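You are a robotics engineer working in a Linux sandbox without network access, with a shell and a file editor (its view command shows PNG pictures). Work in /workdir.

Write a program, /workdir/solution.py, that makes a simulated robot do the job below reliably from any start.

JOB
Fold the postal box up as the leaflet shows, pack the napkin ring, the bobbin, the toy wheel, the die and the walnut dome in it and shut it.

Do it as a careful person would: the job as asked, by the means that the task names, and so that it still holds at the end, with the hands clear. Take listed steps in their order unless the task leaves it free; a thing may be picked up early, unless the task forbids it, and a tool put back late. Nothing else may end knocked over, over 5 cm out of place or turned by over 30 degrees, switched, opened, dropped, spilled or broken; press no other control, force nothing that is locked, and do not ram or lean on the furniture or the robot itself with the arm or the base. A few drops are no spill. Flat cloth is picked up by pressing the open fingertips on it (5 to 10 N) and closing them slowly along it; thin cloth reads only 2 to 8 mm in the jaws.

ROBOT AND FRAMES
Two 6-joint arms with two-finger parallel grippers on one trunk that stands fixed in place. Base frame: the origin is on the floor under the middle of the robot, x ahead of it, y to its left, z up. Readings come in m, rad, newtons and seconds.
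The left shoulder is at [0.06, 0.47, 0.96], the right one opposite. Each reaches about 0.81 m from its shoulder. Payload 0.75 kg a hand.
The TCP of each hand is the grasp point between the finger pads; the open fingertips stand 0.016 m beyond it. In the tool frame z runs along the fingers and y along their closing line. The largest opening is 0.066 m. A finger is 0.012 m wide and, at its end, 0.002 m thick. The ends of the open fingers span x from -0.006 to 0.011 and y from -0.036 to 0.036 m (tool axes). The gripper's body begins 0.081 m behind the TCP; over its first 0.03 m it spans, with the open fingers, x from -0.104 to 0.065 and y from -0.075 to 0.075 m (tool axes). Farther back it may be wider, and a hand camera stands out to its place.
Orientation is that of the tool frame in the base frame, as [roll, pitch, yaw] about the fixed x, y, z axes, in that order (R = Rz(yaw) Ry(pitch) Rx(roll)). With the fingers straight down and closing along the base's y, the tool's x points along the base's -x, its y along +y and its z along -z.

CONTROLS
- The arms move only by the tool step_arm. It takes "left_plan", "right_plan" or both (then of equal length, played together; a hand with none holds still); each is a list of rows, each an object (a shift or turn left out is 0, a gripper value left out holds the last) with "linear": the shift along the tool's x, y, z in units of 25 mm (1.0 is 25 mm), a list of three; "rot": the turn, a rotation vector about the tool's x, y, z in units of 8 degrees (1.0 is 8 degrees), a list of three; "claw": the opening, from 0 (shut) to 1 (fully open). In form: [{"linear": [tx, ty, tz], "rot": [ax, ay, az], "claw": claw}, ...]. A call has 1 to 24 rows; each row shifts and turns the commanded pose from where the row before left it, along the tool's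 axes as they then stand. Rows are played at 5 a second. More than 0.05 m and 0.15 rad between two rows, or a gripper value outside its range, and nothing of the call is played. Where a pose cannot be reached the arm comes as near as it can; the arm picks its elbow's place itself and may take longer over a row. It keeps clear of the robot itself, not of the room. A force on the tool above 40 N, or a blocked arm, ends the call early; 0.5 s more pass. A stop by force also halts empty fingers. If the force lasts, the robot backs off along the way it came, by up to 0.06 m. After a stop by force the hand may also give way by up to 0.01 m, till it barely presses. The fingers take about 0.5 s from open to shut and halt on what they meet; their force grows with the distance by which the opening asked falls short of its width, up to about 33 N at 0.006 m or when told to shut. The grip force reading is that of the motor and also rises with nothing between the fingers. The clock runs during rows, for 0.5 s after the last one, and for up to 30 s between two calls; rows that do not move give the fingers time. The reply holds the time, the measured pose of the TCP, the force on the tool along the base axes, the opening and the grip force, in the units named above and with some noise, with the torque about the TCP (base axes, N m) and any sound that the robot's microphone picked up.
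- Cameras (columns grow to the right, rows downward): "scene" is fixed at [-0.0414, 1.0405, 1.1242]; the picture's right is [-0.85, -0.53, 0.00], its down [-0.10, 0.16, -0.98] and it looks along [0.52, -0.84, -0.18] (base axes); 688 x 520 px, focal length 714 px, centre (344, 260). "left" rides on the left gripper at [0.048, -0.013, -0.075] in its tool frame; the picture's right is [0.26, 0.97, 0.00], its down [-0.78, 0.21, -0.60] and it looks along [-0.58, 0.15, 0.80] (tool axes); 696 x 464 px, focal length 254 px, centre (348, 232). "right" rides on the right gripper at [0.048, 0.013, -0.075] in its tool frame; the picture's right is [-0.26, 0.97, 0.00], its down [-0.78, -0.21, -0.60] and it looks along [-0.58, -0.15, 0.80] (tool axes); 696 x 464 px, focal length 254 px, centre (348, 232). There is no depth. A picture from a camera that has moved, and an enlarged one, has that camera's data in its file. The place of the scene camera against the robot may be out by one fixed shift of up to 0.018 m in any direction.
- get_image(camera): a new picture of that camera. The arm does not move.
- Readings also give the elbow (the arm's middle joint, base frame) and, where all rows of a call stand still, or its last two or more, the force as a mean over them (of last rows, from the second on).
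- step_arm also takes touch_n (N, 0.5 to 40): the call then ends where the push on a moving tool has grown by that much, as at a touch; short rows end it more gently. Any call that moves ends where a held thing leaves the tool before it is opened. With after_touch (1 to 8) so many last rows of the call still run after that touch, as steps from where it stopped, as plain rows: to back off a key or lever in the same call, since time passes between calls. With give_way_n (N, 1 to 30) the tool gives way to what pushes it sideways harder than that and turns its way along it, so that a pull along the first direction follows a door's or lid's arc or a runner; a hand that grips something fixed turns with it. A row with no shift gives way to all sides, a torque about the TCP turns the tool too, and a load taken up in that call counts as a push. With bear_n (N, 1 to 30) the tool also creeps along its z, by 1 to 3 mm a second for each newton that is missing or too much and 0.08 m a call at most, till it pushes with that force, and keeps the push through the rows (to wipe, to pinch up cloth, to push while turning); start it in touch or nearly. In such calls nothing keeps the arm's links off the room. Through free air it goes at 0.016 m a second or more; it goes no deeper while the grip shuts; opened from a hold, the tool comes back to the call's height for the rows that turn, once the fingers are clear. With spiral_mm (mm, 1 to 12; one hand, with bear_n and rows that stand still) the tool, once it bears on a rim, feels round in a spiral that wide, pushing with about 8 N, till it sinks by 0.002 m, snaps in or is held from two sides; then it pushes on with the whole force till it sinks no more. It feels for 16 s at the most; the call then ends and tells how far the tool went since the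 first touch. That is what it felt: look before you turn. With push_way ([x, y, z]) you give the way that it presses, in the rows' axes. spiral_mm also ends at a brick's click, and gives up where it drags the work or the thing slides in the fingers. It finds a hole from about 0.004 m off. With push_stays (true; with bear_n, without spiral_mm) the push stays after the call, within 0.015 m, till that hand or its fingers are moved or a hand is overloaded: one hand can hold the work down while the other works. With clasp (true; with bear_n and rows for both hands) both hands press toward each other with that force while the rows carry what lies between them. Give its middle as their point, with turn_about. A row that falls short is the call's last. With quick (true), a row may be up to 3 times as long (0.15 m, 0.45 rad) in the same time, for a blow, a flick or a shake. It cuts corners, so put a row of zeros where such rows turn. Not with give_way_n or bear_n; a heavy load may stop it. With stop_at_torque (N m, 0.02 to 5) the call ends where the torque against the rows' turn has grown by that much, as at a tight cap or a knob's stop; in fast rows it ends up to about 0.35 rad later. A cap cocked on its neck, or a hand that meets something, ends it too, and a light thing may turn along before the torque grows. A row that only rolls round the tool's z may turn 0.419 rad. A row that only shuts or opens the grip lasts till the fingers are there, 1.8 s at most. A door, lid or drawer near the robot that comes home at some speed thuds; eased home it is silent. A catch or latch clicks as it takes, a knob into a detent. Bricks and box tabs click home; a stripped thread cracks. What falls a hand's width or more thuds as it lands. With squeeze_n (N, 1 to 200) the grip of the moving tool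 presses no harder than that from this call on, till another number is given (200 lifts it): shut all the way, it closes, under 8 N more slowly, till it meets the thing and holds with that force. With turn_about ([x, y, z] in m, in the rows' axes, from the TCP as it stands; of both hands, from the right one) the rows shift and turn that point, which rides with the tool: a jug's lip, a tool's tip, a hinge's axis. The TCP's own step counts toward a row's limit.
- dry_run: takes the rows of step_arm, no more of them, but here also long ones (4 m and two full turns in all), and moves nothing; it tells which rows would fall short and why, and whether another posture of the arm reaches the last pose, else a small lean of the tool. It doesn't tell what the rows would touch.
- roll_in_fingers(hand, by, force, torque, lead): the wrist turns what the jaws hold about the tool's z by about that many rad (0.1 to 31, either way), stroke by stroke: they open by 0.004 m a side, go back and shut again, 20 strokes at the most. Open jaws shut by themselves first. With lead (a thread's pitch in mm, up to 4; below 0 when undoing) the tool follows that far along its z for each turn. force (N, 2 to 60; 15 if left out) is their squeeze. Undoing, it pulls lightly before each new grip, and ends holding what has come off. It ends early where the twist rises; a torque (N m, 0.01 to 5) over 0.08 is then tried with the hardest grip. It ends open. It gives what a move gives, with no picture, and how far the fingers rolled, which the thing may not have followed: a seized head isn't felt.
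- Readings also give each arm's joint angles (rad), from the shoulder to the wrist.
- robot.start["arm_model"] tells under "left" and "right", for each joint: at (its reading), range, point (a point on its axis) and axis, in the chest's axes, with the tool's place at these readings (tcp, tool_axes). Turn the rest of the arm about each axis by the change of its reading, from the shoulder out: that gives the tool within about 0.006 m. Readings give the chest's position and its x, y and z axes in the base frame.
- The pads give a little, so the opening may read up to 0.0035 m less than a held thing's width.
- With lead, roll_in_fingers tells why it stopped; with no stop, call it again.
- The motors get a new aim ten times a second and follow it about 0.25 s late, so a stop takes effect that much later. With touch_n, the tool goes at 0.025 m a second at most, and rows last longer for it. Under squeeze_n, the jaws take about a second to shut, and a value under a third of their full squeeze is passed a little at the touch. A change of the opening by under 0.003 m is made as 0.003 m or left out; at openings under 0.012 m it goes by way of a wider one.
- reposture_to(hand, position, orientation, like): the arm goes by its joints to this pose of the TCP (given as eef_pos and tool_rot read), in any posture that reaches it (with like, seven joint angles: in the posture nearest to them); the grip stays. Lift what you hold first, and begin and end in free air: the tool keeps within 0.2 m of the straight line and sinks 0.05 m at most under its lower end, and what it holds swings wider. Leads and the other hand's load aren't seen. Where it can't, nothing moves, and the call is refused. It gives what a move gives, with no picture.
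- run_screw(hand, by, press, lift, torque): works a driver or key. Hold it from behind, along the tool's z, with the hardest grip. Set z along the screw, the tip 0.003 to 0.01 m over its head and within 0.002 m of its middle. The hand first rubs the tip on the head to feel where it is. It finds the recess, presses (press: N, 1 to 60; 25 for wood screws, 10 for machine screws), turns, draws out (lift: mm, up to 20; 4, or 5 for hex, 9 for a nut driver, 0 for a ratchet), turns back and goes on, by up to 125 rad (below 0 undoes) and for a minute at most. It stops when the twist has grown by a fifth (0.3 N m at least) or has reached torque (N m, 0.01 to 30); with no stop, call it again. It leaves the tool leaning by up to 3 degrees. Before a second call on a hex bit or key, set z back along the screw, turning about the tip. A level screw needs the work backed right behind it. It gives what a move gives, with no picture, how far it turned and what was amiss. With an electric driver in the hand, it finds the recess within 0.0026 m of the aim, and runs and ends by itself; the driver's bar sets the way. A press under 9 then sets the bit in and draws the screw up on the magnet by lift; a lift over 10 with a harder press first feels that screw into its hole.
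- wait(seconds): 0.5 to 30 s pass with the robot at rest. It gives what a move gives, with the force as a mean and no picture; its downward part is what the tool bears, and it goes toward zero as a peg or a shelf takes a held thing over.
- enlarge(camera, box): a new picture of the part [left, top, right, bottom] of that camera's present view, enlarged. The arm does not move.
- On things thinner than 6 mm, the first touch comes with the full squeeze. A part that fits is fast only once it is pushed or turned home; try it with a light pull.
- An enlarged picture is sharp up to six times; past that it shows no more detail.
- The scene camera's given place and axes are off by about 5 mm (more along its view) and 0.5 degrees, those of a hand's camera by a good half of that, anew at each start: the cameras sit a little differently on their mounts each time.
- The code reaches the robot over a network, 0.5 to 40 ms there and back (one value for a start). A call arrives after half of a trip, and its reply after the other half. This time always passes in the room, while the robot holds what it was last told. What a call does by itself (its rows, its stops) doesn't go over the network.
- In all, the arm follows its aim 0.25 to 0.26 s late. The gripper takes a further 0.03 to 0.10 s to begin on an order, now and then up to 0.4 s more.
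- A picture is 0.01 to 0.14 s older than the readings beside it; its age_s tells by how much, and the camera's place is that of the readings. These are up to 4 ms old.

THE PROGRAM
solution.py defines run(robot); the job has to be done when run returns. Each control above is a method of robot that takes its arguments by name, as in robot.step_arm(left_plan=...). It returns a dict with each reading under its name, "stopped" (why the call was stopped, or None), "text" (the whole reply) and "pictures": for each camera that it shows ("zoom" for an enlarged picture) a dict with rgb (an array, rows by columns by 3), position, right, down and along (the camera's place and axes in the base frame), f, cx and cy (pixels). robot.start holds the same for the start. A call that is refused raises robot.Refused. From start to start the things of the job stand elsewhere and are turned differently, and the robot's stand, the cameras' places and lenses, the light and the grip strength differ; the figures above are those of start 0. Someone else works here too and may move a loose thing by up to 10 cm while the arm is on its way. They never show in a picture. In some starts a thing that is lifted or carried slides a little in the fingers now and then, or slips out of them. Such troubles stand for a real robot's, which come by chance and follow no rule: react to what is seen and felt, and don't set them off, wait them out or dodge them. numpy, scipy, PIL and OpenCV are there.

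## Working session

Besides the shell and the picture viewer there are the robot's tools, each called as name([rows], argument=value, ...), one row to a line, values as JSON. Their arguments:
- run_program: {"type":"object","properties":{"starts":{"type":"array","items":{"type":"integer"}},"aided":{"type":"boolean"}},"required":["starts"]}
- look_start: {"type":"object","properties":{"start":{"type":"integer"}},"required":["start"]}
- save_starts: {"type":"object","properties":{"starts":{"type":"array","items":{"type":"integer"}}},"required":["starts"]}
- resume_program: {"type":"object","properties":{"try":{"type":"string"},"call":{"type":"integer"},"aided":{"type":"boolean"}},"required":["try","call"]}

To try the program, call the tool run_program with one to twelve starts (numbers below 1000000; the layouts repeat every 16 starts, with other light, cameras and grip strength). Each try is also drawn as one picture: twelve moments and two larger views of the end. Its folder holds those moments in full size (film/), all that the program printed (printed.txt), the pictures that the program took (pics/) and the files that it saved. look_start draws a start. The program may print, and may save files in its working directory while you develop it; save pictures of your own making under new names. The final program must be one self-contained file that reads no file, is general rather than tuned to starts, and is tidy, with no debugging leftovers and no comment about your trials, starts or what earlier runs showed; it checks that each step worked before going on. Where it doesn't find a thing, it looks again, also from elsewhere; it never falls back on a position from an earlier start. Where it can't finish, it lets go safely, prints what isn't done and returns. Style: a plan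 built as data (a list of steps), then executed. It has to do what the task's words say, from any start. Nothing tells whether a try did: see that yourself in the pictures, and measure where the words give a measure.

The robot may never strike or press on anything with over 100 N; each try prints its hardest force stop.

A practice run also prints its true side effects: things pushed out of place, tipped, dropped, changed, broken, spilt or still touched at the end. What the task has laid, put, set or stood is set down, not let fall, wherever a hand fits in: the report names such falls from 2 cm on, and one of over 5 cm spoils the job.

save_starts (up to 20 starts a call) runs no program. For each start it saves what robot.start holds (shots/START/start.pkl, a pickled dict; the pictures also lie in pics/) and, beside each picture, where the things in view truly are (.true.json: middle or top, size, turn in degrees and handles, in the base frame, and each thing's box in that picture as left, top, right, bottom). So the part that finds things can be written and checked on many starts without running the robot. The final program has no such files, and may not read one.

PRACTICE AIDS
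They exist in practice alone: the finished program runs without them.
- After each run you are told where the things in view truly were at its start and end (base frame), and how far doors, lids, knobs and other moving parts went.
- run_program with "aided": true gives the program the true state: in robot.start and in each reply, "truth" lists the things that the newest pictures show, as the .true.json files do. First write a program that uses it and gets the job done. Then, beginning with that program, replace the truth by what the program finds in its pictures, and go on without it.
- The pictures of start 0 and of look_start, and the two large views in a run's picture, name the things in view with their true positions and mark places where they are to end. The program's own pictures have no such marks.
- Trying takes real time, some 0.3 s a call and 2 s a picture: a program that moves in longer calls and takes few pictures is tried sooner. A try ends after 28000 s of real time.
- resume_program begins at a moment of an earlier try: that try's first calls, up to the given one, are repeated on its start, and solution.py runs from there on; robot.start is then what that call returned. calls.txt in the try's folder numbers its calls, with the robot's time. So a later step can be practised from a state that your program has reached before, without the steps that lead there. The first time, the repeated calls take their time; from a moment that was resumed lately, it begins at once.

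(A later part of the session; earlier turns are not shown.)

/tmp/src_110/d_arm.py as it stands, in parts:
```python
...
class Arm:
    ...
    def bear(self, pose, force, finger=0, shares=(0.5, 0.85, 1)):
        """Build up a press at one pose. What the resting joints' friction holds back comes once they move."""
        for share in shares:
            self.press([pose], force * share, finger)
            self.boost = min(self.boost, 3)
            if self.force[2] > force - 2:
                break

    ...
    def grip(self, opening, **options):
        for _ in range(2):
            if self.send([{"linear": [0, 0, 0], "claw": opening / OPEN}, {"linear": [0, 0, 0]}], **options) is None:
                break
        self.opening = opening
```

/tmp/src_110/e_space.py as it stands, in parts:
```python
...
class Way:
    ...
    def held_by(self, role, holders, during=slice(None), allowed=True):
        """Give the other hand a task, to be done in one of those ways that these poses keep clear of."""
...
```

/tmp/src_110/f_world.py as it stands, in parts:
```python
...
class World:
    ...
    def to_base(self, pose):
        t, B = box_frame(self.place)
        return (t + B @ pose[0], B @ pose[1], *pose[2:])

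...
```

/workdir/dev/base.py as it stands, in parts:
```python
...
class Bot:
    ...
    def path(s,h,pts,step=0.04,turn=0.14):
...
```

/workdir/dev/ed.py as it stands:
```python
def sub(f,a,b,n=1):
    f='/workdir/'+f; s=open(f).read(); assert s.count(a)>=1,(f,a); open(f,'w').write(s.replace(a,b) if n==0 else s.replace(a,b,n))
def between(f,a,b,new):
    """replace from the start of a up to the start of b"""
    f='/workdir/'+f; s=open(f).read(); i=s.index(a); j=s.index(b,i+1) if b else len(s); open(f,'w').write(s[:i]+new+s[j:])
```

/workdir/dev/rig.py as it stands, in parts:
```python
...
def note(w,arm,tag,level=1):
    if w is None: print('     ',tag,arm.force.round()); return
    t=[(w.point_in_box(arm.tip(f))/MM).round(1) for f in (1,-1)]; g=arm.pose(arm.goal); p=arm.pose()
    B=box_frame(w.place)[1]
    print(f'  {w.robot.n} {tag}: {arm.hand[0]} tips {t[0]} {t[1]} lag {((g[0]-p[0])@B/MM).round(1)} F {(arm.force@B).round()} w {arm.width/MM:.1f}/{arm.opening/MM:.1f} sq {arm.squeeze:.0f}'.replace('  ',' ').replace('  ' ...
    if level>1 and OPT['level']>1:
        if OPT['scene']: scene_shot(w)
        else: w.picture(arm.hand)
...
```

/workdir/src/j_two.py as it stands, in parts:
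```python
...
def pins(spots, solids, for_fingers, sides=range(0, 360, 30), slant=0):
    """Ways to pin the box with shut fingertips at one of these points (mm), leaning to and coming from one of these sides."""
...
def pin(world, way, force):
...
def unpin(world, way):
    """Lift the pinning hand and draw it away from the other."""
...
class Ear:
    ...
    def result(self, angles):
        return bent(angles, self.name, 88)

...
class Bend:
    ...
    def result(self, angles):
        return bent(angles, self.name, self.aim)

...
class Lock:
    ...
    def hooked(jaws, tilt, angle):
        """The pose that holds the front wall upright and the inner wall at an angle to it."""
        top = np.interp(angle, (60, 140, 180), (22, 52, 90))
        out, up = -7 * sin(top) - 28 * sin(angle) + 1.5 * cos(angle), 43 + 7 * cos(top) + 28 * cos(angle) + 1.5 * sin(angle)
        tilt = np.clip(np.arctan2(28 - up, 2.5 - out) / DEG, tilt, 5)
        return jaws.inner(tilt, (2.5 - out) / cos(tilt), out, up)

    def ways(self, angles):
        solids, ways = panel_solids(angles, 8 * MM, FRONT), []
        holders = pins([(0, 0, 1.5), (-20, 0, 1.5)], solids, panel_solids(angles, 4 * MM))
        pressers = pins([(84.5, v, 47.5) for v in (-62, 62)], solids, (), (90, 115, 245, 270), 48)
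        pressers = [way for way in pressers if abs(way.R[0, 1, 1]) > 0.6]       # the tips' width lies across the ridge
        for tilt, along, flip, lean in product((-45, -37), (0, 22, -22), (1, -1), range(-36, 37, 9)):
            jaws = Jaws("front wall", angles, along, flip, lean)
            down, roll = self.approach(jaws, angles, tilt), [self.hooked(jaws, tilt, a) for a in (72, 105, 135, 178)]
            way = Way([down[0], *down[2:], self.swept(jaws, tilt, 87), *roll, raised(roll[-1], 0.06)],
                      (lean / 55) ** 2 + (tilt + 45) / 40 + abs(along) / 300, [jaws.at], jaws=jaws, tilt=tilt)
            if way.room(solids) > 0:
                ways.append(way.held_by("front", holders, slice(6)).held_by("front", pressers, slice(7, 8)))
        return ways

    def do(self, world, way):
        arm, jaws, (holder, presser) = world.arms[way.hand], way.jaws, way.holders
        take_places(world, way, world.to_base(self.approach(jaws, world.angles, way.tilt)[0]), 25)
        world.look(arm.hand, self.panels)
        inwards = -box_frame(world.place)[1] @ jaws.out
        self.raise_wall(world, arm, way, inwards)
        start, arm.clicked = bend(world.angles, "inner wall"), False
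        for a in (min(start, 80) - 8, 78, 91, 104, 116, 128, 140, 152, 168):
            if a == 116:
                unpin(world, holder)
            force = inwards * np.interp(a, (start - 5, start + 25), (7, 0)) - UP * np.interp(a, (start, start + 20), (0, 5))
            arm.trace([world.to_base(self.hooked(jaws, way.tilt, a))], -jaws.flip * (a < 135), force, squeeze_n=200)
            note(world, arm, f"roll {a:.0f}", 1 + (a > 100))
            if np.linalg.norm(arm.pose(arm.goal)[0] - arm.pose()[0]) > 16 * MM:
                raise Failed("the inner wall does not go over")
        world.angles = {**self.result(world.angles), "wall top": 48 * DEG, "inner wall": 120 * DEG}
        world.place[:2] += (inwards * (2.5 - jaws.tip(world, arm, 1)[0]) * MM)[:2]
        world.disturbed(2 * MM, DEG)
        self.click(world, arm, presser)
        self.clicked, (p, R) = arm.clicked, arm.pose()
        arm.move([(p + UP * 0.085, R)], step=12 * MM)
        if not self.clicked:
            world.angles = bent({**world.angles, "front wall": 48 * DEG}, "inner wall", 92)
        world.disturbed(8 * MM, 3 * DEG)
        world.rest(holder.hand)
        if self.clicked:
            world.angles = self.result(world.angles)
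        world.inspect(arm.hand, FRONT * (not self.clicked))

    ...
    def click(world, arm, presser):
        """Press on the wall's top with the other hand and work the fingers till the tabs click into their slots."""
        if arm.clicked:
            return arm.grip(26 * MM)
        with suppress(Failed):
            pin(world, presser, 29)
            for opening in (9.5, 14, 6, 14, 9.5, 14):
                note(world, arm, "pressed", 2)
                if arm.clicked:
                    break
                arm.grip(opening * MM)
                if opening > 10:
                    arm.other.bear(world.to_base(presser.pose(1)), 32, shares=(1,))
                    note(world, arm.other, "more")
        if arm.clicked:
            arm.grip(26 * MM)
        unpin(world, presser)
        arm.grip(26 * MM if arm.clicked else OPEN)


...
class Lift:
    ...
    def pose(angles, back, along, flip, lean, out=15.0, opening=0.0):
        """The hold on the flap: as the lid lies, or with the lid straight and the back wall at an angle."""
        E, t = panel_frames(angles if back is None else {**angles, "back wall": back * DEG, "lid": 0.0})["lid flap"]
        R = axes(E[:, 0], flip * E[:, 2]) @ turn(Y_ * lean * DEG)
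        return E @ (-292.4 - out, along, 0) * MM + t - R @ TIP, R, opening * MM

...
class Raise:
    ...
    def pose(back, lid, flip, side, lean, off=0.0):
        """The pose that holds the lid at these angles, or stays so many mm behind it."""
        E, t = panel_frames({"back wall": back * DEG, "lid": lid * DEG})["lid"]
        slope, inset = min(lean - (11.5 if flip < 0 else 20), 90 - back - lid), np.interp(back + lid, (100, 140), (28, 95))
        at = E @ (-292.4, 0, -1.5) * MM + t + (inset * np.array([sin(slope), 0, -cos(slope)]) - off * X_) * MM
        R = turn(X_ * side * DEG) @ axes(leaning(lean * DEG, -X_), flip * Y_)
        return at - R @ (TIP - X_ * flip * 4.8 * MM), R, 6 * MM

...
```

```bash
cd /workdir; cut -c1-210 runs/111_start24/out.txt | grep -v "look\|drag" | head -90; ls runs/111_start24/*.png | tr '\n' ' '
```

```text
MARK 465 0s 0s  [14] lock the front wall
  route from [0.223 0.301] 52 -> here left cost 0.31 score 0.84 {'tilt': -45} (1, -27)
   T 472 {front wall: 22, right side: 86, right front ear: 84}
 477 pin: r tips [-21.7 -1.6 1.4] [-19.3 2.5 1.4] lag [ 0.5 -0.4 1.1] F [ 1. 0. 26.] w 4.8/4.0 sq 0
 481 wedged: l tips [118.2 21.5 5.7] [71.5 21.6 52.4] lag [-0.3 0.5 0.3] F [ 0. -0. 0.] w 66.0/66.0 sq 0
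 483 sweep 40: l tips [102.8 22.6 16.8] [56. 22.8 63.4] lag [ 6.3 -0.5 3.4] F [ 2. -4. -10.] w 66.0/66.0 sq 0
 484 sweep 68: l tips [94.7 23.1 22.8] [47.9 23.3 69.4] lag [ 3.9 -1.1 5.3] F [ 5. -5. -9.] w 66.0/66.0 sq 0
 485 sweep 83: l tips [88.2 23.4 27.6] [41.7 23.6 74.4] lag [ 3.3 -1.3 2.3] F [ 6. -2. -7.] w 66.0/66.0 sq 0
 486 sweep 87: l tips [88.1 23.4 27.7] [41.5 23.3 74.4] lag [ 1.5 -1.2 2.4] F [ 6. -0. -6.] w 66.0/66.0 sq 0
 486 upright: l tips [88.1 23.4 27.7] [41.5 23.3 74.4] lag [ 1.5 -1.2 2.4] F [ 6. -0. -6.] w 66.0/66.0 sq 0
   T 487 {right front ear: 91, front wall: 91, right side: 85}
 488 roll 69: l tips [87.3 21. 34.7] [55.5 22.1 66.4] lag [ 2.2 0.5 -2.9] F [7. 2. 2.] w 44.9/43.8 sq 2
 489 roll 78: l tips [87.6 22.6 29.8] [54. 22.9 58.9] lag [ 1.9 -0.7 0. ] F [ 4. -1. -2.] w 44.4/43.5 sq 1
 490 roll 91: l tips [89.5 22.1 29. ] [54.4 21.9 51.3] lag [0.1 0. 0.9] F [ 1. -1. -1.] w 41.6/40.7 sq 0
 491 roll 104: l tips [94.1 22.5 28.9] [59.5 22. 44.1] lag [-4.7 -0.3 1.3] F [ 1. 1. -1.] w 37.8/37.6 sq 0
   T 492 {wall top: 37, inner wall: 75, front wall: 82, right front ear: 88, left front ear: 89}
 494 roll 116: l tips [91.8 22.5 31.1] [58.1 22.2 40.6] lag [-2.3 -0.3 -1. ] F [ 0. -1. 1.] w 35.0/34.4 sq 0
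   T 495 {wall top: 40, inner wall: 79, front wall: 80}
 496 roll 128: l tips [87.9 23.4 27.8] [57.2 23.3 31.7] lag [ 1.2 -1.2 2.3] F [1. 2. 5.] w 31.0/30.9 sq 0
   T 497 {wall top: 42, inner wall: 90, front wall: 84, right front ear: 89, right side: 87}
 498 roll 140: l tips [87.5 23.2 27.6] [60.8 23.2 26.5] lag [ 1.4 -1.1 2.5] F [1. 4. 3.] w 26.8/27.2 sq 0
   T 499 {wall top: 47, inner wall: 97, front wall: 87}
 500 roll 152: l tips [86.7 22.6 25.7] [64.4 22.6 23.9] lag [ 1.9 -0.6 0.6] F [1. 5. 5.] w 22.4/23.3 sq 1
   T 501 {wall top: 48, inner wall: 105, front wall: 88}
   STOP 502 stopped in row 2 (left hand): the held thing left the tool; the commanded pose is now the measured one
 504 roll 168: l tips [87. 21. 23.6] [69.9 21. 22.2] lag [ 2.3 0.9 -2.7] F [-2. -2. 3.] w 17.2/16.7 sq 1
   T 505 {wall top: 46, inner wall: 117, front wall: 90, right front ear: 90, left front ear: 90}
   T 509 {inner wall: 118, left side: 87}
 515 pin: r tips [ 84. -62.3 47.5] [ 83.7 -62.9 46.9] lag [0.7 0.5 3.4] F [ 7. -3. 29.] w 0.9/4.0 sq 0
 515 pressed: l tips [90. 21.3 21.2] [73.2 21.5 19.8] lag [-0.2 -0.1 -0.3] F [-0. -1. 2.] w 16.9/16.7 sq 1
   T 516 {wall top: 78, inner wall: 89, front wall: 89, left side: 88, right side: 88}
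 517 pressed: l tips [89.4 21.3 21. ] [74. 21.3 19.7] lag [-0.3 0. -0.1] F [-2. -2. 3.] w 15.4/9.5 sq 19
   T 518 {inner wall: 90}
 520 more: r tips [ 83.7 -62.2 47.4] [ 83.5 -62.7 47. ] lag [0.8 0.4 3.4] F [-0. 1. 28.] w 0.7/4.0 sq 0
 520 pressed: l tips [89.4 21.4 21.1] [73.6 21.4 19.8] lag [-0.1 -0.1 -0.2] F [-0. 0. 0.] w 15.8/14.0 sq 6
 522 pressed: l tips [88. 21.3 21.1] [74.8 21.2 20.1] lag [-0. 0.1 -0.4] F [0. 1. 3.] w 13.2/6.0 sq 20
   T 523 {wall top: 71, inner wall: 99, front wall: 91, right front ear: 91, left front ear: 91}
 525 more: r tips [ 82.8 -61.8 48.7] [ 82.4 -62.7 47.9] lag [1.8 0.3 2.3] F [-6. 2. 25.] w 1.3/4.0 sq 0
 525 pressed: l tips [87.9 21.1 21.2] [75.6 20.9 20.3] lag [-0.4 0.3 -0.6] F [0. 2. 3.] w 12.3/14.0 sq 18
   T 526 {wall top: 70, inner wall: 103}
 527 pressed: l tips [88. 21.1 21.4] [75.6 21. 20.4] lag [-0.4 0.3 -0.7] F [0. 1. 1.] w 12.5/9.5 sq 10
   T 528 {right front ear: 90}
 530 more: r tips [ 83.1 -61.9 48.7] [ 82.7 -62.8 47.9] lag [1.5 0.3 2.3] F [-2. 0. 26.] w 1.3/4.0 sq 0
   T 537 {inner wall: 68, wall top: 42, right front ear: 87, front wall: 52, left front ear: 88, left side: 86}
  route from [0.223 0.299] 52 -> here left cost 0.31 score 0.84 {'tilt': -45} (1, -27)
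 549 pin: r tips [-21.9 -1.3 1.7] [-19.6 2.6 1.7] lag [ 0.7 -0.6 0.8] F [-1. -0. 24.] w 4.6/4.0 sq 0
   T 550 {box: (0.367, -0.062, 52.0, 0)}
 553 wedged: l tips [104.6 23.3 23.2] [57.7 23.2 69.6] lag [-3.2 -1.2 1.8] F [2. 4. 2.] w 66.0/66.0 sq 0
   T 554 {front wall: 57, right side: 87}
 555 sweep 40: l tips [100.3 19.9 27.4] [54.1 21.2 74.5] lag [ 8.4 1.4 -7.3] F [ 1. 4. -0.] w 66.0/66.0 sq 0
 556 sweep 68: l tips [93.7 20.8 28.9] [47.1 21.8 75.6] lag [ 4.8 0.8 -0.8] F [ 3. -6. -6.] w 66.0/66.0 sq 0
 557 sweep 83: l tips [89.4 21.5 29.6] [42.7 21.8 76.3] lag [2.2 0.4 0.4] F [ 4. -4. -3.] w 66.0/66.0 sq 0
 558 sweep 87: l tips [89.2 21.6 29.6] [42.5 21.4 76.3] lag [0.5 0.5 0.5] F [ 6. -2. -4.] w 66.0/66.0 sq 1
 558 upright: l tips [89.2 21.6 29.6] [42.5 21.4 76.3] lag [0.5 0.5 0.5] F [ 6. -2. -4.] w 66.0/66.0 sq 1
   T 559 {front wall: 91, right front ear: 90, left front ear: 92}
 560 roll 72: l tips [89.2 19.7 35.2] [56.9 20.5 66.9] lag [ 0.3 1.7 -5.2] F [6. 3. 6.] w 45.3/44.6 sq 1
 561 roll 78: l tips [88.8 21.9 30.9] [56.2 22.3 58.8] lag [ 0.2 -0.1 -0.4] F [ 7. -1. -1.] w 42.9/43.5 sq 1
 562 roll 91: l tips [88.4 22.4 30.9] [54.1 22.4 52.9] lag [ 0.7 -0.4 -0.7] F [7. 4. 0.] w 40.7/40.7 sq 2
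 563 roll 104: l tips [88.1 22.2 30.8] [52.8 22.1 46.6] lag [ 1.5 -0.2 -0.9] F [5. 1. 0.] w 38.7/37.6 sq 2
   T 564 {right front ear: 95, left front ear: 94}
 566 roll 116: l tips [82.5 23. 34.2] [47.8 23.1 44.1] lag [ 7.3 -1.1 -4.3] F [-0. 1. -1.] w 36.1/34.4 sq 2
   T 567 {inner wall: 77, wall top: 43, right front ear: 88, front wall: 69, left front ear: 88, right side: 88, box: (0.356, -0.078, 53.0, 0)}
 568 roll 128: l tips [86.5 20.3 37.2] [55.1 20.3 41.1] lag [ 3. 1.4 -7. ] F [-0. 9. 16.] w 31.7/30.9 sq 3
   T 569 {wall top: 38, inner wall: 87, front wall: 73, right side: 90, box: (0.361, -0.075, 53.0, 0)}
 570 roll 140: l tips [86.6 17.8 40.8] [56.7 17.5 40. ] lag [ 3.7 4.1 -10.7] F [-2. 9. 19.] w 29.9/27.2 sq 6
   T 571 {wall top: 28, inner wall: 99, right front ear: 89, front wall: 75, left front ear: 89, box: (0.364, -0.076, 52.0, 0)}
 572 roll 152: l tips [85.1 17.3 41.4] [56.5 17.2 39.5] lag [ 6.5 4.3 -15. ] F [-2. 7. 21.] w 28.6/23.3 sq 13
   T 573 {wall top: 20, inner wall: 108, front wall: 77}
Trying to lock the front wall: the inner wall does not go over.
Traceback (most recent call last):
  File "/workdir/dev/rig.py", line 114, in go
    OPT['step']=k; OPT['level']=levels.get(k,1); mark(w,k,plan[k].what); carry_out(w,P,plan[k:])
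                                                                         ~~~~~~~~~^^^^^^^^^^^^^^
  File "/workdir/src/m_run.py", line 56, in carry_out
    take_stock(world, step)
    ~~~~~~~~~~^^^^^^^^^^^^^
  File "/workdir/dev/rig.py", line 81, in counted_stock
    if OPT['fails']>OPT.get('maxfails',2): raise SystemExit
                                           ^^^^^^^^^^^^^^^^
SystemExit
runs/111_start24/film.png runs/111_start24/p0472.png runs/111_start24/p0478.png runs/111_start24/p0509.png runs/111_start24/p0537.png runs/111_start24/p0543.png runs/111_start24/p0550.png runs/111_start24/s0482.png runs/111_start24/s0487.png runs/111_start24/s0492.png runs/111_start24/s0495.png runs/111_start24/s0497.png runs/111_start24/s0499.png runs/111_start24/s0501.png runs/111_start24/s0505.png runs/111_start24/s0516.png runs/111_start24/s0518.png runs/111_start24/s0521.png runs/111_start24/s0523.png runs/111_start24/s0526.png runs/111_start24/s0528.png runs/111_start24/s0554.png runs/111_start24/s0559.png runs/111_start24/s0564.png runs/111_start24/s0567.png runs/111_start24/s0569.png runs/111_start24/s0571.png runs/111_start24/s0573.png 
```

```bash
cd /workdir; python - <<'E'
import sys; sys.path.insert(0,'/workdir/dev')
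from ed import *
f='src/j_two.py'
sub(f,'''        top = np.interp(angle, (60, 140, 180), (22, 52, 90))
        out, up = -7 * sin(top) - 28 * sin(angle) + 1.5 * cos(angle), 43 + 7 * cos(top) + 28 * cos(angle) + 1.5 * sin(angle)
        tilt = np.clip(np.arctan2(28 - up, 2.5 - out) / DEG, tilt, 5)
''','''        top, lever = np.interp(angle, (60, 140, 180), (22, 52, 90)), np.interp(angle, (140, 168), (28, 33))
        out = -7 * sin(top) - lever * sin(angle) + 1.5 * cos(angle)
        up = 43 + 7 * cos(top) + lever * cos(angle) + 1.5 * sin(angle)
        tilt = np.clip(np.arctan2(np.interp(angle, (104, 140, 168), (28, 16, 13)) - up, 2.5 - out) / DEG, tilt, 5)
''')
sub(f,'pressers = pins([(84.5, v, 47.5)','pressers = pins([(83, v, 47.5)')
sub(f,'for a in (72, 105, 135, 178)]','for a in (72, 105, 140, 178)]')
sub(f,'''way.held_by("front", holders, slice(6))''','''way.held_by("front", holders, slice(7))''')
sub(f,'''            if a == 116:
                unpin(world, holder)
            force = inwards * np.interp(a, (start - 5, start + 25), (7, 0)) - UP * np.interp(a, (start, start + 20), (0, 5))
''','''            if a == 152:                                        # by now the inner wall hooks over the ears
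                unpin(world, holder)
            force = inwards * np.interp(a, (start, 140, 152), (7, 3, 0)) - UP * np.interp(a, (start, start + 20), (0, 5))
''')
sub(f,'''        world.angles = {**self.result(world.angles), "wall top": 48 * DEG, "inner wall": 120 * DEG}
''','''        arm.grip(3 * MM)
        note(world, arm, "squeezed", 2)
        world.angles = {**self.result(world.angles), "wall top": 58 * DEG, "inner wall": 119 * DEG}
''')
between(f,'''        """Press on the wall's top with the other hand''','''        if arm.clicked:
            arm.grip(26 * MM)
        unpin''','''        """Press on the wall's top with the other hand; the tabs drop into their slots as the squeeze eases."""
        if arm.clicked:
            return arm.grip(26 * MM)
        with suppress(Failed):
            pin(world, presser, 29)
            spot = world.to_base(presser.pose(1))
            for force in (31, 32, 34, 35, 36, 36):
                arm.grip(14 * MM)
                note(world, arm, "eased", 2)
                if not arm.clicked:
                    arm.other.bear(spot, force, shares=(1,))
                    note(world, arm.other, "more", 2)
                if arm.clicked:
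                    break
                arm.grip(3 * MM)
                note(world, arm, "squeezed", 2)
                if arm.width > 10.3 * MM:                       # the tabs drag on the floor
                    arm.other.bear(spot, 3, shares=(1,))
                    arm.other.bear(spot, force)
                    note(world, arm, "freed", 2)
''')
E
sed -n '/^class Lock/,/^def lid_height/p' src/j_two.py | tail -36; sed -n '/def grip/,/def /p;/def press/,/def trace/p' src/d_arm.py; dev/s.sh 110_start24 465 15 '14:2' 'maxfails=0,scene=True'
```

```text
                arm.trace([world.to_base(self.swept(jaws, way.tilt, a)) for a in arc], jaws.flip, force, most=5)
                note(world, arm, f"sweep {arc[-1]:.0f}")
        out, up = jaws.tip(world, arm, 1)
        note(world, arm, "upright", 2)
        if out > 14 or up > 40:
            raise Failed("the front wall does not come up")

    @staticmethod
    def click(world, arm, presser):
        """Press on the wall's top with the other hand; the tabs drop into their slots as the squeeze eases."""
        if arm.clicked:
            return arm.grip(26 * MM)
        with suppress(Failed):
            pin(world, presser, 29)
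            spot = world.to_base(presser.pose(1))
            for force in (31, 32, 34, 35, 36, 36):
                arm.grip(14 * MM)
                note(world, arm, "eased", 2)
                if not arm.clicked:
                    arm.other.bear(spot, force, shares=(1,))
                    note(world, arm.other, "more", 2)
                if arm.clicked:
                    break
                arm.grip(3 * MM)
                note(world, arm, "squeezed", 2)
                if arm.width > 10.3 * MM:                       # the tabs drag on the floor
                    arm.other.bear(spot, 3, shares=(1,))
                    arm.other.bear(spot, force)
                    note(world, arm, "freed", 2)
        if arm.clicked:
            arm.grip(26 * MM)
        unpin(world, presser)
        arm.grip(26 * MM if arm.clicked else OPEN)


def lid_height(angles):
    def press(self, poses, force, finger=0, opening=None, step=6 * MM, spin=3 * DEG, shove=np.zeros(3), **options):
        """Go through poses while a fingertip bears down; what is amiss is made up for in the next call."""
        if not self.trim.any():
            self.sense[1:3] = 0
        qs, openings = zip(*self.line(poses, opening, step, spin))
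        if openings[-1] != self.opening:                        # the fingers answer a row sooner than the arm
            qs, openings = qs + qs[-1:], (self.opening,) + openings
        self.play([(q, o, force, finger, shove) for q, o in zip(qs, openings)], **options)
        self.adapt(force)

    def trace(self, poses, finger, shove, most=14.0, **options):
    def grip(self, opening, **options):
        for _ in range(2):
            if self.send([{"linear": [0, 0, 0], "claw": opening / OPEN}, {"linear": [0, 0, 0]}], **options) is None:
                break
        self.opening = opening
```

resume_program(try="110_start24", call=465, aided=true)

```text
start 24: the program ran to its end; ended at 936 s after 7 calls; force stops 0; side effects: none; picture: runs/112_start24/film.png
truly, at the start (base frame, m): postal box middle [0.265, -0.175, 0.741], turned 138.0 degrees; napkin ring middle [0.471, -0.032, 0.754], turned -155.0 degrees; postal box inside top [0.264, -0.176, 0.743], turned 138.0 degrees; bobbin middle [0.555, 0.063, 0.756], turned -162.0 degrees; toy wheel middle [0.509, -0.136, 0.75], turned -169.0 degrees; die middle [0.579, -0.002, 0.755], turned -113.0 degrees; walnut dome middle [0.568, -0.097, 0.754], turned -155.0 degrees; postal box right front ear middle [0.261, -0.024, 0.741], turned to -0.0 degrees (shut 90.0, open 0.0); postal box inner wall middle [0.369, -0.057, 0.741], turned to 0.0 degrees (shut 90.0, open 0.0); postal box wall top middle [0.353, -0.076, 0.741], turned to 0.0 degrees (shut 90.0, open 0.0); leaflet middle [0.44, -0.408, 0.873], turned -136.0 degrees; postal box front wall middle [0.337, -0.094, 0.741], turned to -0.0 degrees (shut 90.0, open 0.0); postal box left side middle [0.342, -0.244, 0.741], turned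 to 0.0 degrees (shut 90.0, open 0.0); postal box left front ear middle [0.415, -0.161, 0.741], turned to -0.0 degrees (shut 90.0, open 0.0); postal box left back ear middle [0.27, -0.324, 0.741], turned to 0.0 degrees (shut 90.0, open 0.0); postal box right side middle [0.188, -0.107, 0.741], turned to 0.0 degrees (shut 90.0, open 0.0)
truly, at the end (base frame, m): postal box middle [0.367, -0.065, 0.741], turned 142.0 degrees; napkin ring middle [0.661, -0.157, 0.754], turned -175.0 degrees; postal box inside top [0.366, -0.066, 0.743], turned 142.0 degrees; bobbin middle [0.632, -0.07, 0.756], turned 168.0 degrees; toy wheel middle [0.592, -0.168, 0.75], turned -170.0 degrees; die middle [0.579, -0.002, 0.755], turned -113.0 degrees; walnut dome middle [0.568, -0.097, 0.754], turned -155.0 degrees; postal box inner wall middle [0.447, 0.037, 0.784], turned to 49.5 degrees (shut 90.0, open 0.0); postal box wall top middle [0.447, 0.037, 0.76], turned to 25.4 degrees (shut 90.0, open 0.0); postal box right back ear middle [0.27, -0.093, 0.764], turned to 91.6 degrees (shut 90.0, open 0.0); postal box front wall middle [0.433, 0.019, 0.75], turned to 21.7 degrees (shut 90.0, open 0.0); postal box right side middle [0.302, -0.013, 0.763], turned to 86.2 degrees (shut 90.0, open 0.0); postal box left back ear middle [0.362, -0.167, 0.765], turned to 88.3 degrees (shut 90.0, open 0.0); postal box right front ear middle [0.376, 0.038, 0.765], turned to 84.0 degrees (shut 90.0, open 0.0); postal box left side middle [0.433, -0.116, 0.763], turned to 85.1 degrees (shut 90.0, open 0.0); postal box back wall middle [0.301, -0.15, 0.742], turned to 0.0 degrees (shut 90.0, open 0.0)
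truly, parts that move: postal box right front ear turns from 90 (shut) to 0 (open) degrees: -0 at the start, -0 to 84 on the way, 84 at the end; postal box inner wall turns from 90 (shut) to 0 (open) degrees: 0 at the start, 0 to 49.5 on the way, 49.5 at the end; postal box wall top turns from 90 (shut) to 0 (open) degrees: 0 at the start, 0 to 25.4 on the way, 25.4 at the end; postal box front wall turns from 90 (shut) to 0 (open) degrees: -0 at the start, -0 to 21.7 on the way, 21.7 at the end; postal box left side turns from 90 (shut) to 0 (open) degrees: 0 at the start, 0 to 85.1 on the way, 85.1 at the end; postal box left front ear turns from 90 (shut) to 0 (open) degrees: -0 at the start, -0 to 88 on the way, 88 at the end; postal box left back ear turns from 90 (shut) to 0 (open) degrees: 0 at the start, 0 to 88.3 on the way, 88.3 at the end; postal box right side turns from 90 (shut) to 0 (open) degrees: 0 at the start, 0 to 86.2 on the way, 86.2 at the end
```

```bash
cd /workdir; cut -c1-210 runs/112_start24/out.txt | head -30; sed -n 1,66p src/i_fold.py; sed -n 1,215p src/l_plan.py
```

```text
MARK 465 0s 0s  [14] lock the front wall
  route from [0.223 0.301] 52 -> here left cost 0.31 score 0.84 {'tilt': -45} (1, -27)
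   T 472 {front wall: 22, right side: 86, right front ear: 84}
  472 look r n 195 good 0.50 UNSOUND dx [0.5 1.4 0.4] err [2.4 1.2] -0.2 
Trying to lock the front wall: the box is not where it was.
Traceback (most recent call last):
  File "/workdir/dev/rig.py", line 114, in go
    OPT['step']=k; OPT['level']=levels.get(k,1); mark(w,k,plan[k].what); carry_out(w,P,plan[k:])
                                                                         ~~~~~~~~~^^^^^^^^^^^^^^
  File "/workdir/src/m_run.py", line 56, in carry_out
    take_stock(world, step)
    ~~~~~~~~~~^^^^^^^^^^^^^
  File "/workdir/dev/rig.py", line 81, in counted_stock
    if OPT['fails']>OPT.get('maxfails',2): raise SystemExit
                                           ^^^^^^^^^^^^^^^^
SystemExit


# ---------------------------------------------------------------- folding a panel with one hand
# One fingertip pins the card beside the crease while the other takes the panel's edge up and over.
# Figures here are in mm and degrees.

LEVERS = {"side": 43, "wing": 35, "flap": 34, "inner wall": 43.5}


def sin(degrees):
    return np.sin(degrees * DEG)


def cos(degrees):
    return np.cos(degrees * DEG)


def bend(angles, name):
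    """How far a panel is folded. The inner wall's two creases count as one."""
    return (angles[name] + (name == "inner wall") * angles["wall top"]) / DEG


def bent(angles, name, degrees):
    if name == "inner wall":
        return {**angles, name: degrees * DEG / 2, "wall top": degrees * DEG / 2}
    return {**angles, name: degrees * DEG}


def springs_back(name, peak):
    """The angle that a panel comes to rest at after being folded so far."""
    return 0.585 * (peak - (28 if name == "inner wall" else 14)) + 3


def jaw_gap(length, angle, pin, tilt):
    """The opening at which the outer finger touches the panel, the inner tip being so far from the crease."""
    along, normal = np.array([cos(angle), sin(angle)]), np.array([sin(angle), -cos(angle)])
    pts = np.r_[np.linspace(0, length, 200)[:, None] * along + 1.5 * normal, [length * along - 1.5 * normal]]
    across, up = ((pts - (-pin, 1.5)) @ [[cos(tilt), -sin(tilt)], [sin(tilt), cos(tilt)]]).T
    return np.max((across - np.tan(5.5 * DEG) * up)[up >= 0], initial=0)


def following(length, pin, start, first_tilt, tilt):
    """The panel's angle while its edge keeps its place on the tilting finger."""
    up = length * sin(start - first_tilt) + pin * (sin(tilt) - sin(first_tilt))
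    return tilt + np.arcsin(np.clip(up / length, -1, 1)) / DEG


def prying(length, pin, start, first_tilt, most):
    """The tilts that lift the edge till closing the fingers can take over."""
    tilts = [first_tilt]
    while tilts[-1] < most and (len(tilts) < 3 or following(length, pin, start, first_tilt, tilts[-1]) - tilts[-1] < 38):
        tilts.append(min(most, tilts[-1] + min(1 + 0.25 * (tilts[-1] - first_tilt), 3)))
    return tilts[1:]


def rolling(length, pin, tilt, angle, end, most):
    """Pairs of tilt and panel angle that roll the panel over, so that the outer tip at last keeps its place on it."""
    def on_arc(a):
        return np.arctan2(lever * sin(a), pin + lever * cos(a)) / DEG

    lever = np.clip(pin * sin(most), 0.6 * length, 0.77 * length)
    top = min(most, on_arc(np.arange(90, 180)).max())
    angles = np.linspace(angle, end, int(max((top - tilt) / 3.5, (end - angle) / 7)) + 2)[1:]
    ramp = tilt + (top - tilt) * np.minimum((angles - angle) / max(min(end, top + 70) - angle, 25), 1)
    return np.column_stack([np.where(angles > 125, np.minimum(ramp, on_arc(angles)), ramp), angles])



# ---------------------------------------------------------------- where the box has to lie for each step

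ENOUGH = 0.15                                                   # the least score at which a way is taken


def fitness(way, hand, places, world, solids):
    """How well a hand can go a way with the box at each place; 1 is ample room in the joints and all round."""
    t, B = box_frame(places)
    fit = np.full(len(places), -1.0)
    wrists = placed(way.p - 0.2 * way.R[..., 2], t, B) - shoulder(hand)
    i = np.flatnonzero((wrists ** 2).sum(2).max(1) < 0.602 ** 2)
    if len(i):
        p, R = placed(way.p, t[i], B[i]), B[i, None] @ way.R
        q = inverse(hand, p, R)
        fit[i] = np.minimum(joint_margin(q) / 0.12, -distance(placed(way.support, t[i], B[i]), [world.table]).max(1) / 0.012)
        p, R, q, i = (part[fit[i] > 0] for part in (p, R, q, i))
    if len(i):
        gaps = np.minimum(distance(placed(way.outline, t[i], B[i]), solids).min(1),
                          distance(link_points(hand, q, p, R), solids).min((1, 2)) - 0.035)
        fit[i] = np.minimum(fit[i], gaps / 0.015)
    return np.minimum(fit, 1.3) - way.cost


def best_ways(ways, places, world, solids):
    """For each place the best score, and the numbers of that way and of its hand."""
    front = int(level(world.place[2]) @ (shoulder("right") - shoulder("left")) > 0)
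    best, choice, known = np.full(len(places), -1.0), np.zeros((len(places), 2), int), {}
    for k in np.argsort([way.cost for way in ways]):
        way = ways[k]
        if not all(len(suit) for _, suit, _ in way.helpers):
            continue
        for h in {None: (0, 1), "left": (0,), "right": (1,), "front": (front,), "back": (1 - front,)}[way.role]:
            i = np.flatnonzero(best < 1.3 - way.cost)
            score = fitness(way, HANDS[h], places[i], world, solids)
            for n, (holders, suit, _) in enumerate(way.helpers):
                if (h, n) not in known:
                    known[h, n] = np.array([fitness(other, HANDS[1 - h], places, world, solids) for other in holders])
                score = np.minimum(score, known[h, n][suit][:, i].max(0)) + 0.01 * score
            better = score > best[i]
            best[i[better]], choice[i[better]] = score[better], (k, h)
    return best, choice


def chosen(world, ways, choice):
    """The way with these numbers, and for each task of the other hand the best way that keeps clear of this arm."""
    def score(holder, links):
        fit = fitness(holder, other, world.place[None], world, world.fixed)[0]
        gap = cdist(placed(BODY, holder.p, holder.R).reshape(-1, 3), links.reshape(-1, 3)).min()
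        return fit > 0, min(fit, (gap - 0.045) / 0.02 - holder.cost)

    way, other, (t, B) = ways[choice[0]], HANDS[1 - choice[1]], box_frame(world.place)
    way.hand, p, R = HANDS[choice[1]], placed(way.p, t, B), B @ way.R
    links = world.point_in_box(link_points(way.hand, inverse(way.hand, p, R), p, R))
    way.holders = [max((holders[k] for k in suit), key=lambda holder: score(holder, links[during]))
                   for holders, suit, during in way.helpers]
    for holder in way.holders:
        holder.hand = other
    return way


def card_points(angles):
    """Points along the card's cut edges and over its panels, box frame."""
    frames = panel_frames(angles)
    grid = np.array(list(product(np.arange(-320, 180, 30), np.arange(-120, 121, 30)))) * MM
    return np.vstack([edge_points(angles, slice(None, None, 6))[0]] + [
        grid[inside(PANELS[name]["poly"], grid)] @ R[:, :2].T + t for name, (R, t) in frames.items()])


def lying(stages, places, world):
    """How well the card lies at each place, at all these angles: clear of what stands round it, its base on the table."""
    t, B = box_frame(places)
    over = distance(placed(np.c_[PANELS["base"]["poly"], np.zeros(4)], t, B), [world.table]).max(1)
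    pts = np.unique(np.vstack([card_points(angles) for angles in stages]).round(4), axis=0)
    return np.minimum(distance(placed(pts, t, B), world.fixed).min(1) / 0.012, 0.95 - over / 0.07)


def stages_of(step, angles):
    """The card's angles before a step, half way and after it."""
    after = step.result(angles)
    return [angles, {name: (angles[name] + after[name]) / 2 for name in angles}, after]


def low_points(angles, ways=()):
    """Where the card and the hands come as low as the things stand, box frame."""
    pts = np.vstack([card_points(angles), *(way.outline for way in ways)])
    return pts[pts[:, 2] < 0.042]


class Planner:
    """Chooses a place of the box for each step, gets it there, and clears the things out of its way."""

    def __init__(self, world):
        self.world, self.known, self.tables, self.reaches = world, {}, {}, {}
        self.passed_on, self.failed = set(), []
        centre, axes_of, half, _ = world.table

        def grid(margin, *steps):
            spans = (np.arange(margin - size, size - margin, step) for size, step in zip(half, steps))
            return centre[:2] + np.array(list(product(*spans))) @ axes_of[:2, :2].T

        square = np.arctan2(*axes_of[1::-1, 0])
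        square += np.pi * (abs(wrap(square - world.place[2])) > np.pi / 2)
        headings = {round(wrap(square + a * DEG - world.place[2]) / (4 * DEG)) for a in (-20, -10, 0, 10, 20)}
        places = np.array([(*spot, world.place[2] + k * 4 * DEG) for spot in grid(0.05, 0.02, 0.012) for k in headings])
        far = np.array([np.linalg.norm(places[:, :2] - shoulder(hand)[:2], axis=1) for hand in HANDS])
        near = (far.min(0) < 0.7) & (far.max(0) < 0.9)
        self.places = places[near & (lying([dict.fromkeys(NAMES[1:], 90 * DEG)], places, world) > 0.45)]
        spots = grid(0.04, 0.02, 0.02)
        room = distance(np.c_[spots, np.full(len(spots), TABLE + 0.045)], world.fixed)
        self.nooks = spots[(room > 0) & (room <= 0.045)]
        self.spots = spots[(room > 0.045) & (np.linalg.norm(spots - world.place[:2] - 0.25 * level(square)[:2], axis=1) < 0.45)]

    def ways(self, step, angles):
        key = step, *(round(a / (6 * DEG)) for a in angles.values())
            self.known[key] = step.ways(angles)
            for way in self.known[key]:
                way.cost += sum(0.15 for failed, R in self.failed if failed is step and np.abs(way.R[1] - R).max() < 0.08)

    def distrust(self, step, way):
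        """Prefer other ways to one that has failed."""
        self.failed.append((step, way.R[1]))
        self.known, self.tables = ({key: value for key, value in kept.items() if key[0] is not step}
                                   for kept in (self.known, self.tables))

    def scores(self, step, angles, places, slack=0.0):
        """The step's ways, with the best score and the choice among them at each place."""
        ways, lies = self.ways(step, angles), lying(stages_of(step, angles), places, self.world) + slack
        score, choice = np.full(len(lies), -1.0), np.zeros((len(lies), 2), int)
        if isinstance(step, Pack):
            score = step.scores(self.world, ways, angles, places) if step.name in self.world.items else lies
        else:
            score[lies > 0], choice[lies > 0] = best_ways(ways, places[lies > 0], self.world, self.world.fixed)
        return ways, np.minimum(score, lies), choice

    def room_left(self, ways, choice, angles, places, names):
        """How far the card and the hand stay from each of these things, at each place."""
        t, B = box_frame(places)
        at = np.einsum("kni,nij->nkj", np.array([self.world.items[name] for name in names]).reshape(-1, 1, 3) - t, B)
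        gaps = cKDTree(low_points(angles)[:, :2]).query(at[..., :2])[0]
        for k in np.unique(choice[:, 0]):
            pts, i = ways[k].outline[ways[k].outline[:, 2] < 0.042, :2], choice[:, 0] == k
            gaps[i] = np.minimum(gaps[i], cKDTree(pts).query(at[i, :, :2])[0])
        return gaps

    def route(self, steps, stuck=(), drags=0):
        """For each step a place of the box, the way that suits there, the card's angles and the cost."""
        world, places, names = self.world, np.vstack([self.world.place, self.places]), list(self.world.items)
        moved = np.array(list(product((0, 1), repeat=len(names))), bool).reshape(2 ** len(names), -1)
        value = (0.4 * moved.sum(1) ** 2 + moved @ [50 * (name in stuck) for name in names])[:, None]
        apart, spin = cdist(places[:, :2], places[:, :2]), cdist(places[:, 2:], places[:, 2:])
        efforts = np.where(spin <= 1.8 * apart, 0.8 + 2 * apart + spin, 30).astype("f4") * ~np.eye(len(places), dtype=bool)
        last = np.zeros(1, int)
        angles, stages, stay, loaded = world.angles, [], True, bool(world.packed)
        for step in steps:
            key = step, *(at.tobytes() for at in world.items.values() if isinstance(step, Pack))
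            if key not in self.tables:
                self.tables[key] = angles, *self.scores(step, angles, self.places)
            planned, ways, score, choice = self.tables[key]
            here = self.scores(step, planned if stages else angles, places[:1], 0.5) if stay else (ways, [-1], choice[:1])
            score, choice, stay = np.r_[here[1], score], np.vstack([here[2], choice]), here[1][0] > ENOUGH
            i = np.flatnonzero(score >= min(ENOUGH, score.max()))
            cost = np.where(score[i] > ENOUGH, (1.3 - np.minimum(score[i], 1.3)) ** 3, 8 + 12 * (score[i] <= 0))
            gaps = np.vstack([self.room_left(w, choice[k], angles, places[k], names) + slack
                              for w, k, slack in ((here[0], i[i == 0], 0.008), (ways, i[i > 0], 0))])
            moving = efforts[i][:, last] * np.float32(1 + loaded + max(drags - 1, 0) * (not stages))
            before = np.array([(moving + row).argmin(1) for row in value.astype("f4")])
            value = np.take_along_axis(value, before, 1) + moving[np.arange(len(i)), before]
            value += cost + 40 * (~moved @ (gaps < 0.04).T)
            stages.append((i, before, cost, (here[0], ways), choice, angles))
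            angles, last = step.result(angles), i
            if isinstance(step, Pack):
                moved, loaded = moved | (np.array(names) == step.name), True
        (subset, k), route = np.unravel_index(value.argmin(), value.shape), []
        for i, before, cost, ways, choice, angles in stages[::-1]:
            route.insert(0, (places[i[k]], ways[int(i[k] > 0)], choice[i[k]], angles, cost[k]))
            k = before[subset, k]
        return route

    def taken(self, route):
        """The table's ground that the card and the low parts of the hands need along a route."""
        last = self.world.place
        pts = [placed(low_points(self.world.angles), *box_frame(last))]
        for place, ways, choice, angles, _ in route:
            pts.append(placed(low_points(angles, [ways[choice[0]]]), *box_frame(place)))
            between = np.linspace(last, place, int(np.linalg.norm((place - last)[:2]) / 0.03) + 2)[1:-1]
            pts += list(placed(low_points(angles), *box_frame(between)))
            last = place
        return cKDTree(np.vstack(pts)[:, :2])

    def reach(self, hand, lean):
        """How well a hand, at a lean, can hold a thing on each spot of the bare table."""
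        if (hand, lean) not in self.reaches:
            p, R = holding("walnut dome", self.spots, lean, YAWS)
            score = np.minimum(joint_margin(inverse(hand, p, R)[..., None, :]) / 0.12, 1.3)
            i, j = np.nonzero(score > 0)
            score[i, j] = np.minimum(score[i, j], distance(placed(CORNERS, p[i, j], R[j]), self.world.fixed).min(1) / 0.02)
            self.reaches[hand, lean] = score.max(1) * (1 - (lean / 72) ** 2)
        return self.reaches[hand, lean]

    def free_spots(self, name, ground):
        others = np.array([at[:2] for other, at in self.world.items.items() if other != name] + [(9, 9)])
        return (np.linalg.norm(self.spots[:, None] - others, axis=2).min(1) > 0.068) & (ground.query(self.spots)[0] > 0.048)

    def stand(self, name, merit, onward):
        """Stand a thing on the spot of the highest merit that it can be brought to and taken on from."""
        world, best = self.world, (0, None)
        options, was = picks(world, name), world.items[name]
        can = np.max([np.minimum(score.max(), self.reach(*key)) for key, (score, _) in options.items()] + [0 * merit], 0)
        merit = np.where((can > 0) & (merit > 0), merit + np.minimum(can, 0.6), 0) - np.linalg.norm(self.spots - was[:2], axis=1)
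        for k in np.argsort(-merit)[:40]:
            choice = merit[k] > 0 and best[0] < 0.5 and transport(world, name, options, self.spots[k])
```

```bash
cd /workdir; grep "472 look" runs/111_start24/out.txt runs/110_start24/out.txt; sed -n '/def explain/,/def viewpoints/p' src/f_world.py; python - <<'E'
import cv2,numpy as np
a=cv2.imread('runs/112_start24/p0472.png'); b=cv2.imread('runs/111_start24/p0472.png'); cv2.imwrite('/tmp/v.png',np.hstack([a,b]))
E
```

```text
runs/111_start24/out.txt:  472 look r n 108 good 0.94 dx [0.7 1.2 0.3] err [2.2 1.1] -0.2 
runs/110_start24/out.txt:  472 look r n 108 good 0.93 dx [0.5 1.1 0.3] err [2.3 1.3] -0.2 
    def explain(self, hand, view, free, spread):
        """The better of two fits: from the believed angles, and from those that cover most of the card."""
        fit = self.fit(hand, view, self.angles, free, spread)
        if free and (spread > 5 or not (fit and fit["sound"])):
            camera = (fit["c"], fit["R"]) if fit and fit["sound"] else self.to_box(self.camera(hand))
            angles = view.scan(*camera, fit["angles"] if fit and fit["sound"] else self.angles, list(free))
            other = self.fit(hand, view, angles, free, 8)
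            if other and (not fit or (other["sound"], other["cover"] - 150) > (fit["sound"], fit["cover"])
                          or other["cover"] > 1.12 * fit["cover"] + 300):
                return other
        return fit

    def match(self, hand, view, free=(), spread=8, searches=((0.04, 9), (0.14, 45))):
        """Take in what a picture shows of the box, searching for it if need be. Tells whether it was made out."""
        fit, kept = self.explain(hand, view, free, spread), (self.place.copy(), self.P.copy())
        for span, swing in searches:
            if fit and fit["sound"]:
                break
            score, place = search_box(view, *self.camera(hand), self.angles, kept[0], span, swing)
            if score > 0.25:
                self.place[:] = place
                self.disturbed(12 * MM, 4 * DEG)
                fit = self.explain(hand, view, free, spread)
                if not (fit and fit["sound"] and fit["count"] > 70):
                    fit, self.place[:], self.P = None, kept[0], kept[1].copy()
        seen(self, hand, fit, free)
        if fit and fit["sound"]:
            self.take_in(fit)
        return bool(fit and fit["sound"])

    def look(self, hand, free=(), held=()):
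        """Check and refine the box's place from where the hand is; held are the bodies in its fingers."""
        view, was = View(self.picture(hand)), self.place.copy()
        view.hide(grown(view.drawn(*self.camera(hand), held), 10))
        if not self.match(hand, view, free, 3):
            card, ground = view.cover(*self.to_box(self.camera(hand)), self.angles)
            if ground > 0.2 * card + 1000:
                raise Moved("the box is not where it was")
        if np.linalg.norm((self.place - was) * [1, 1, 0.15]) > 0.022:
            raise Moved("the box has moved")

    def viewpoints(self, hand, free):
```

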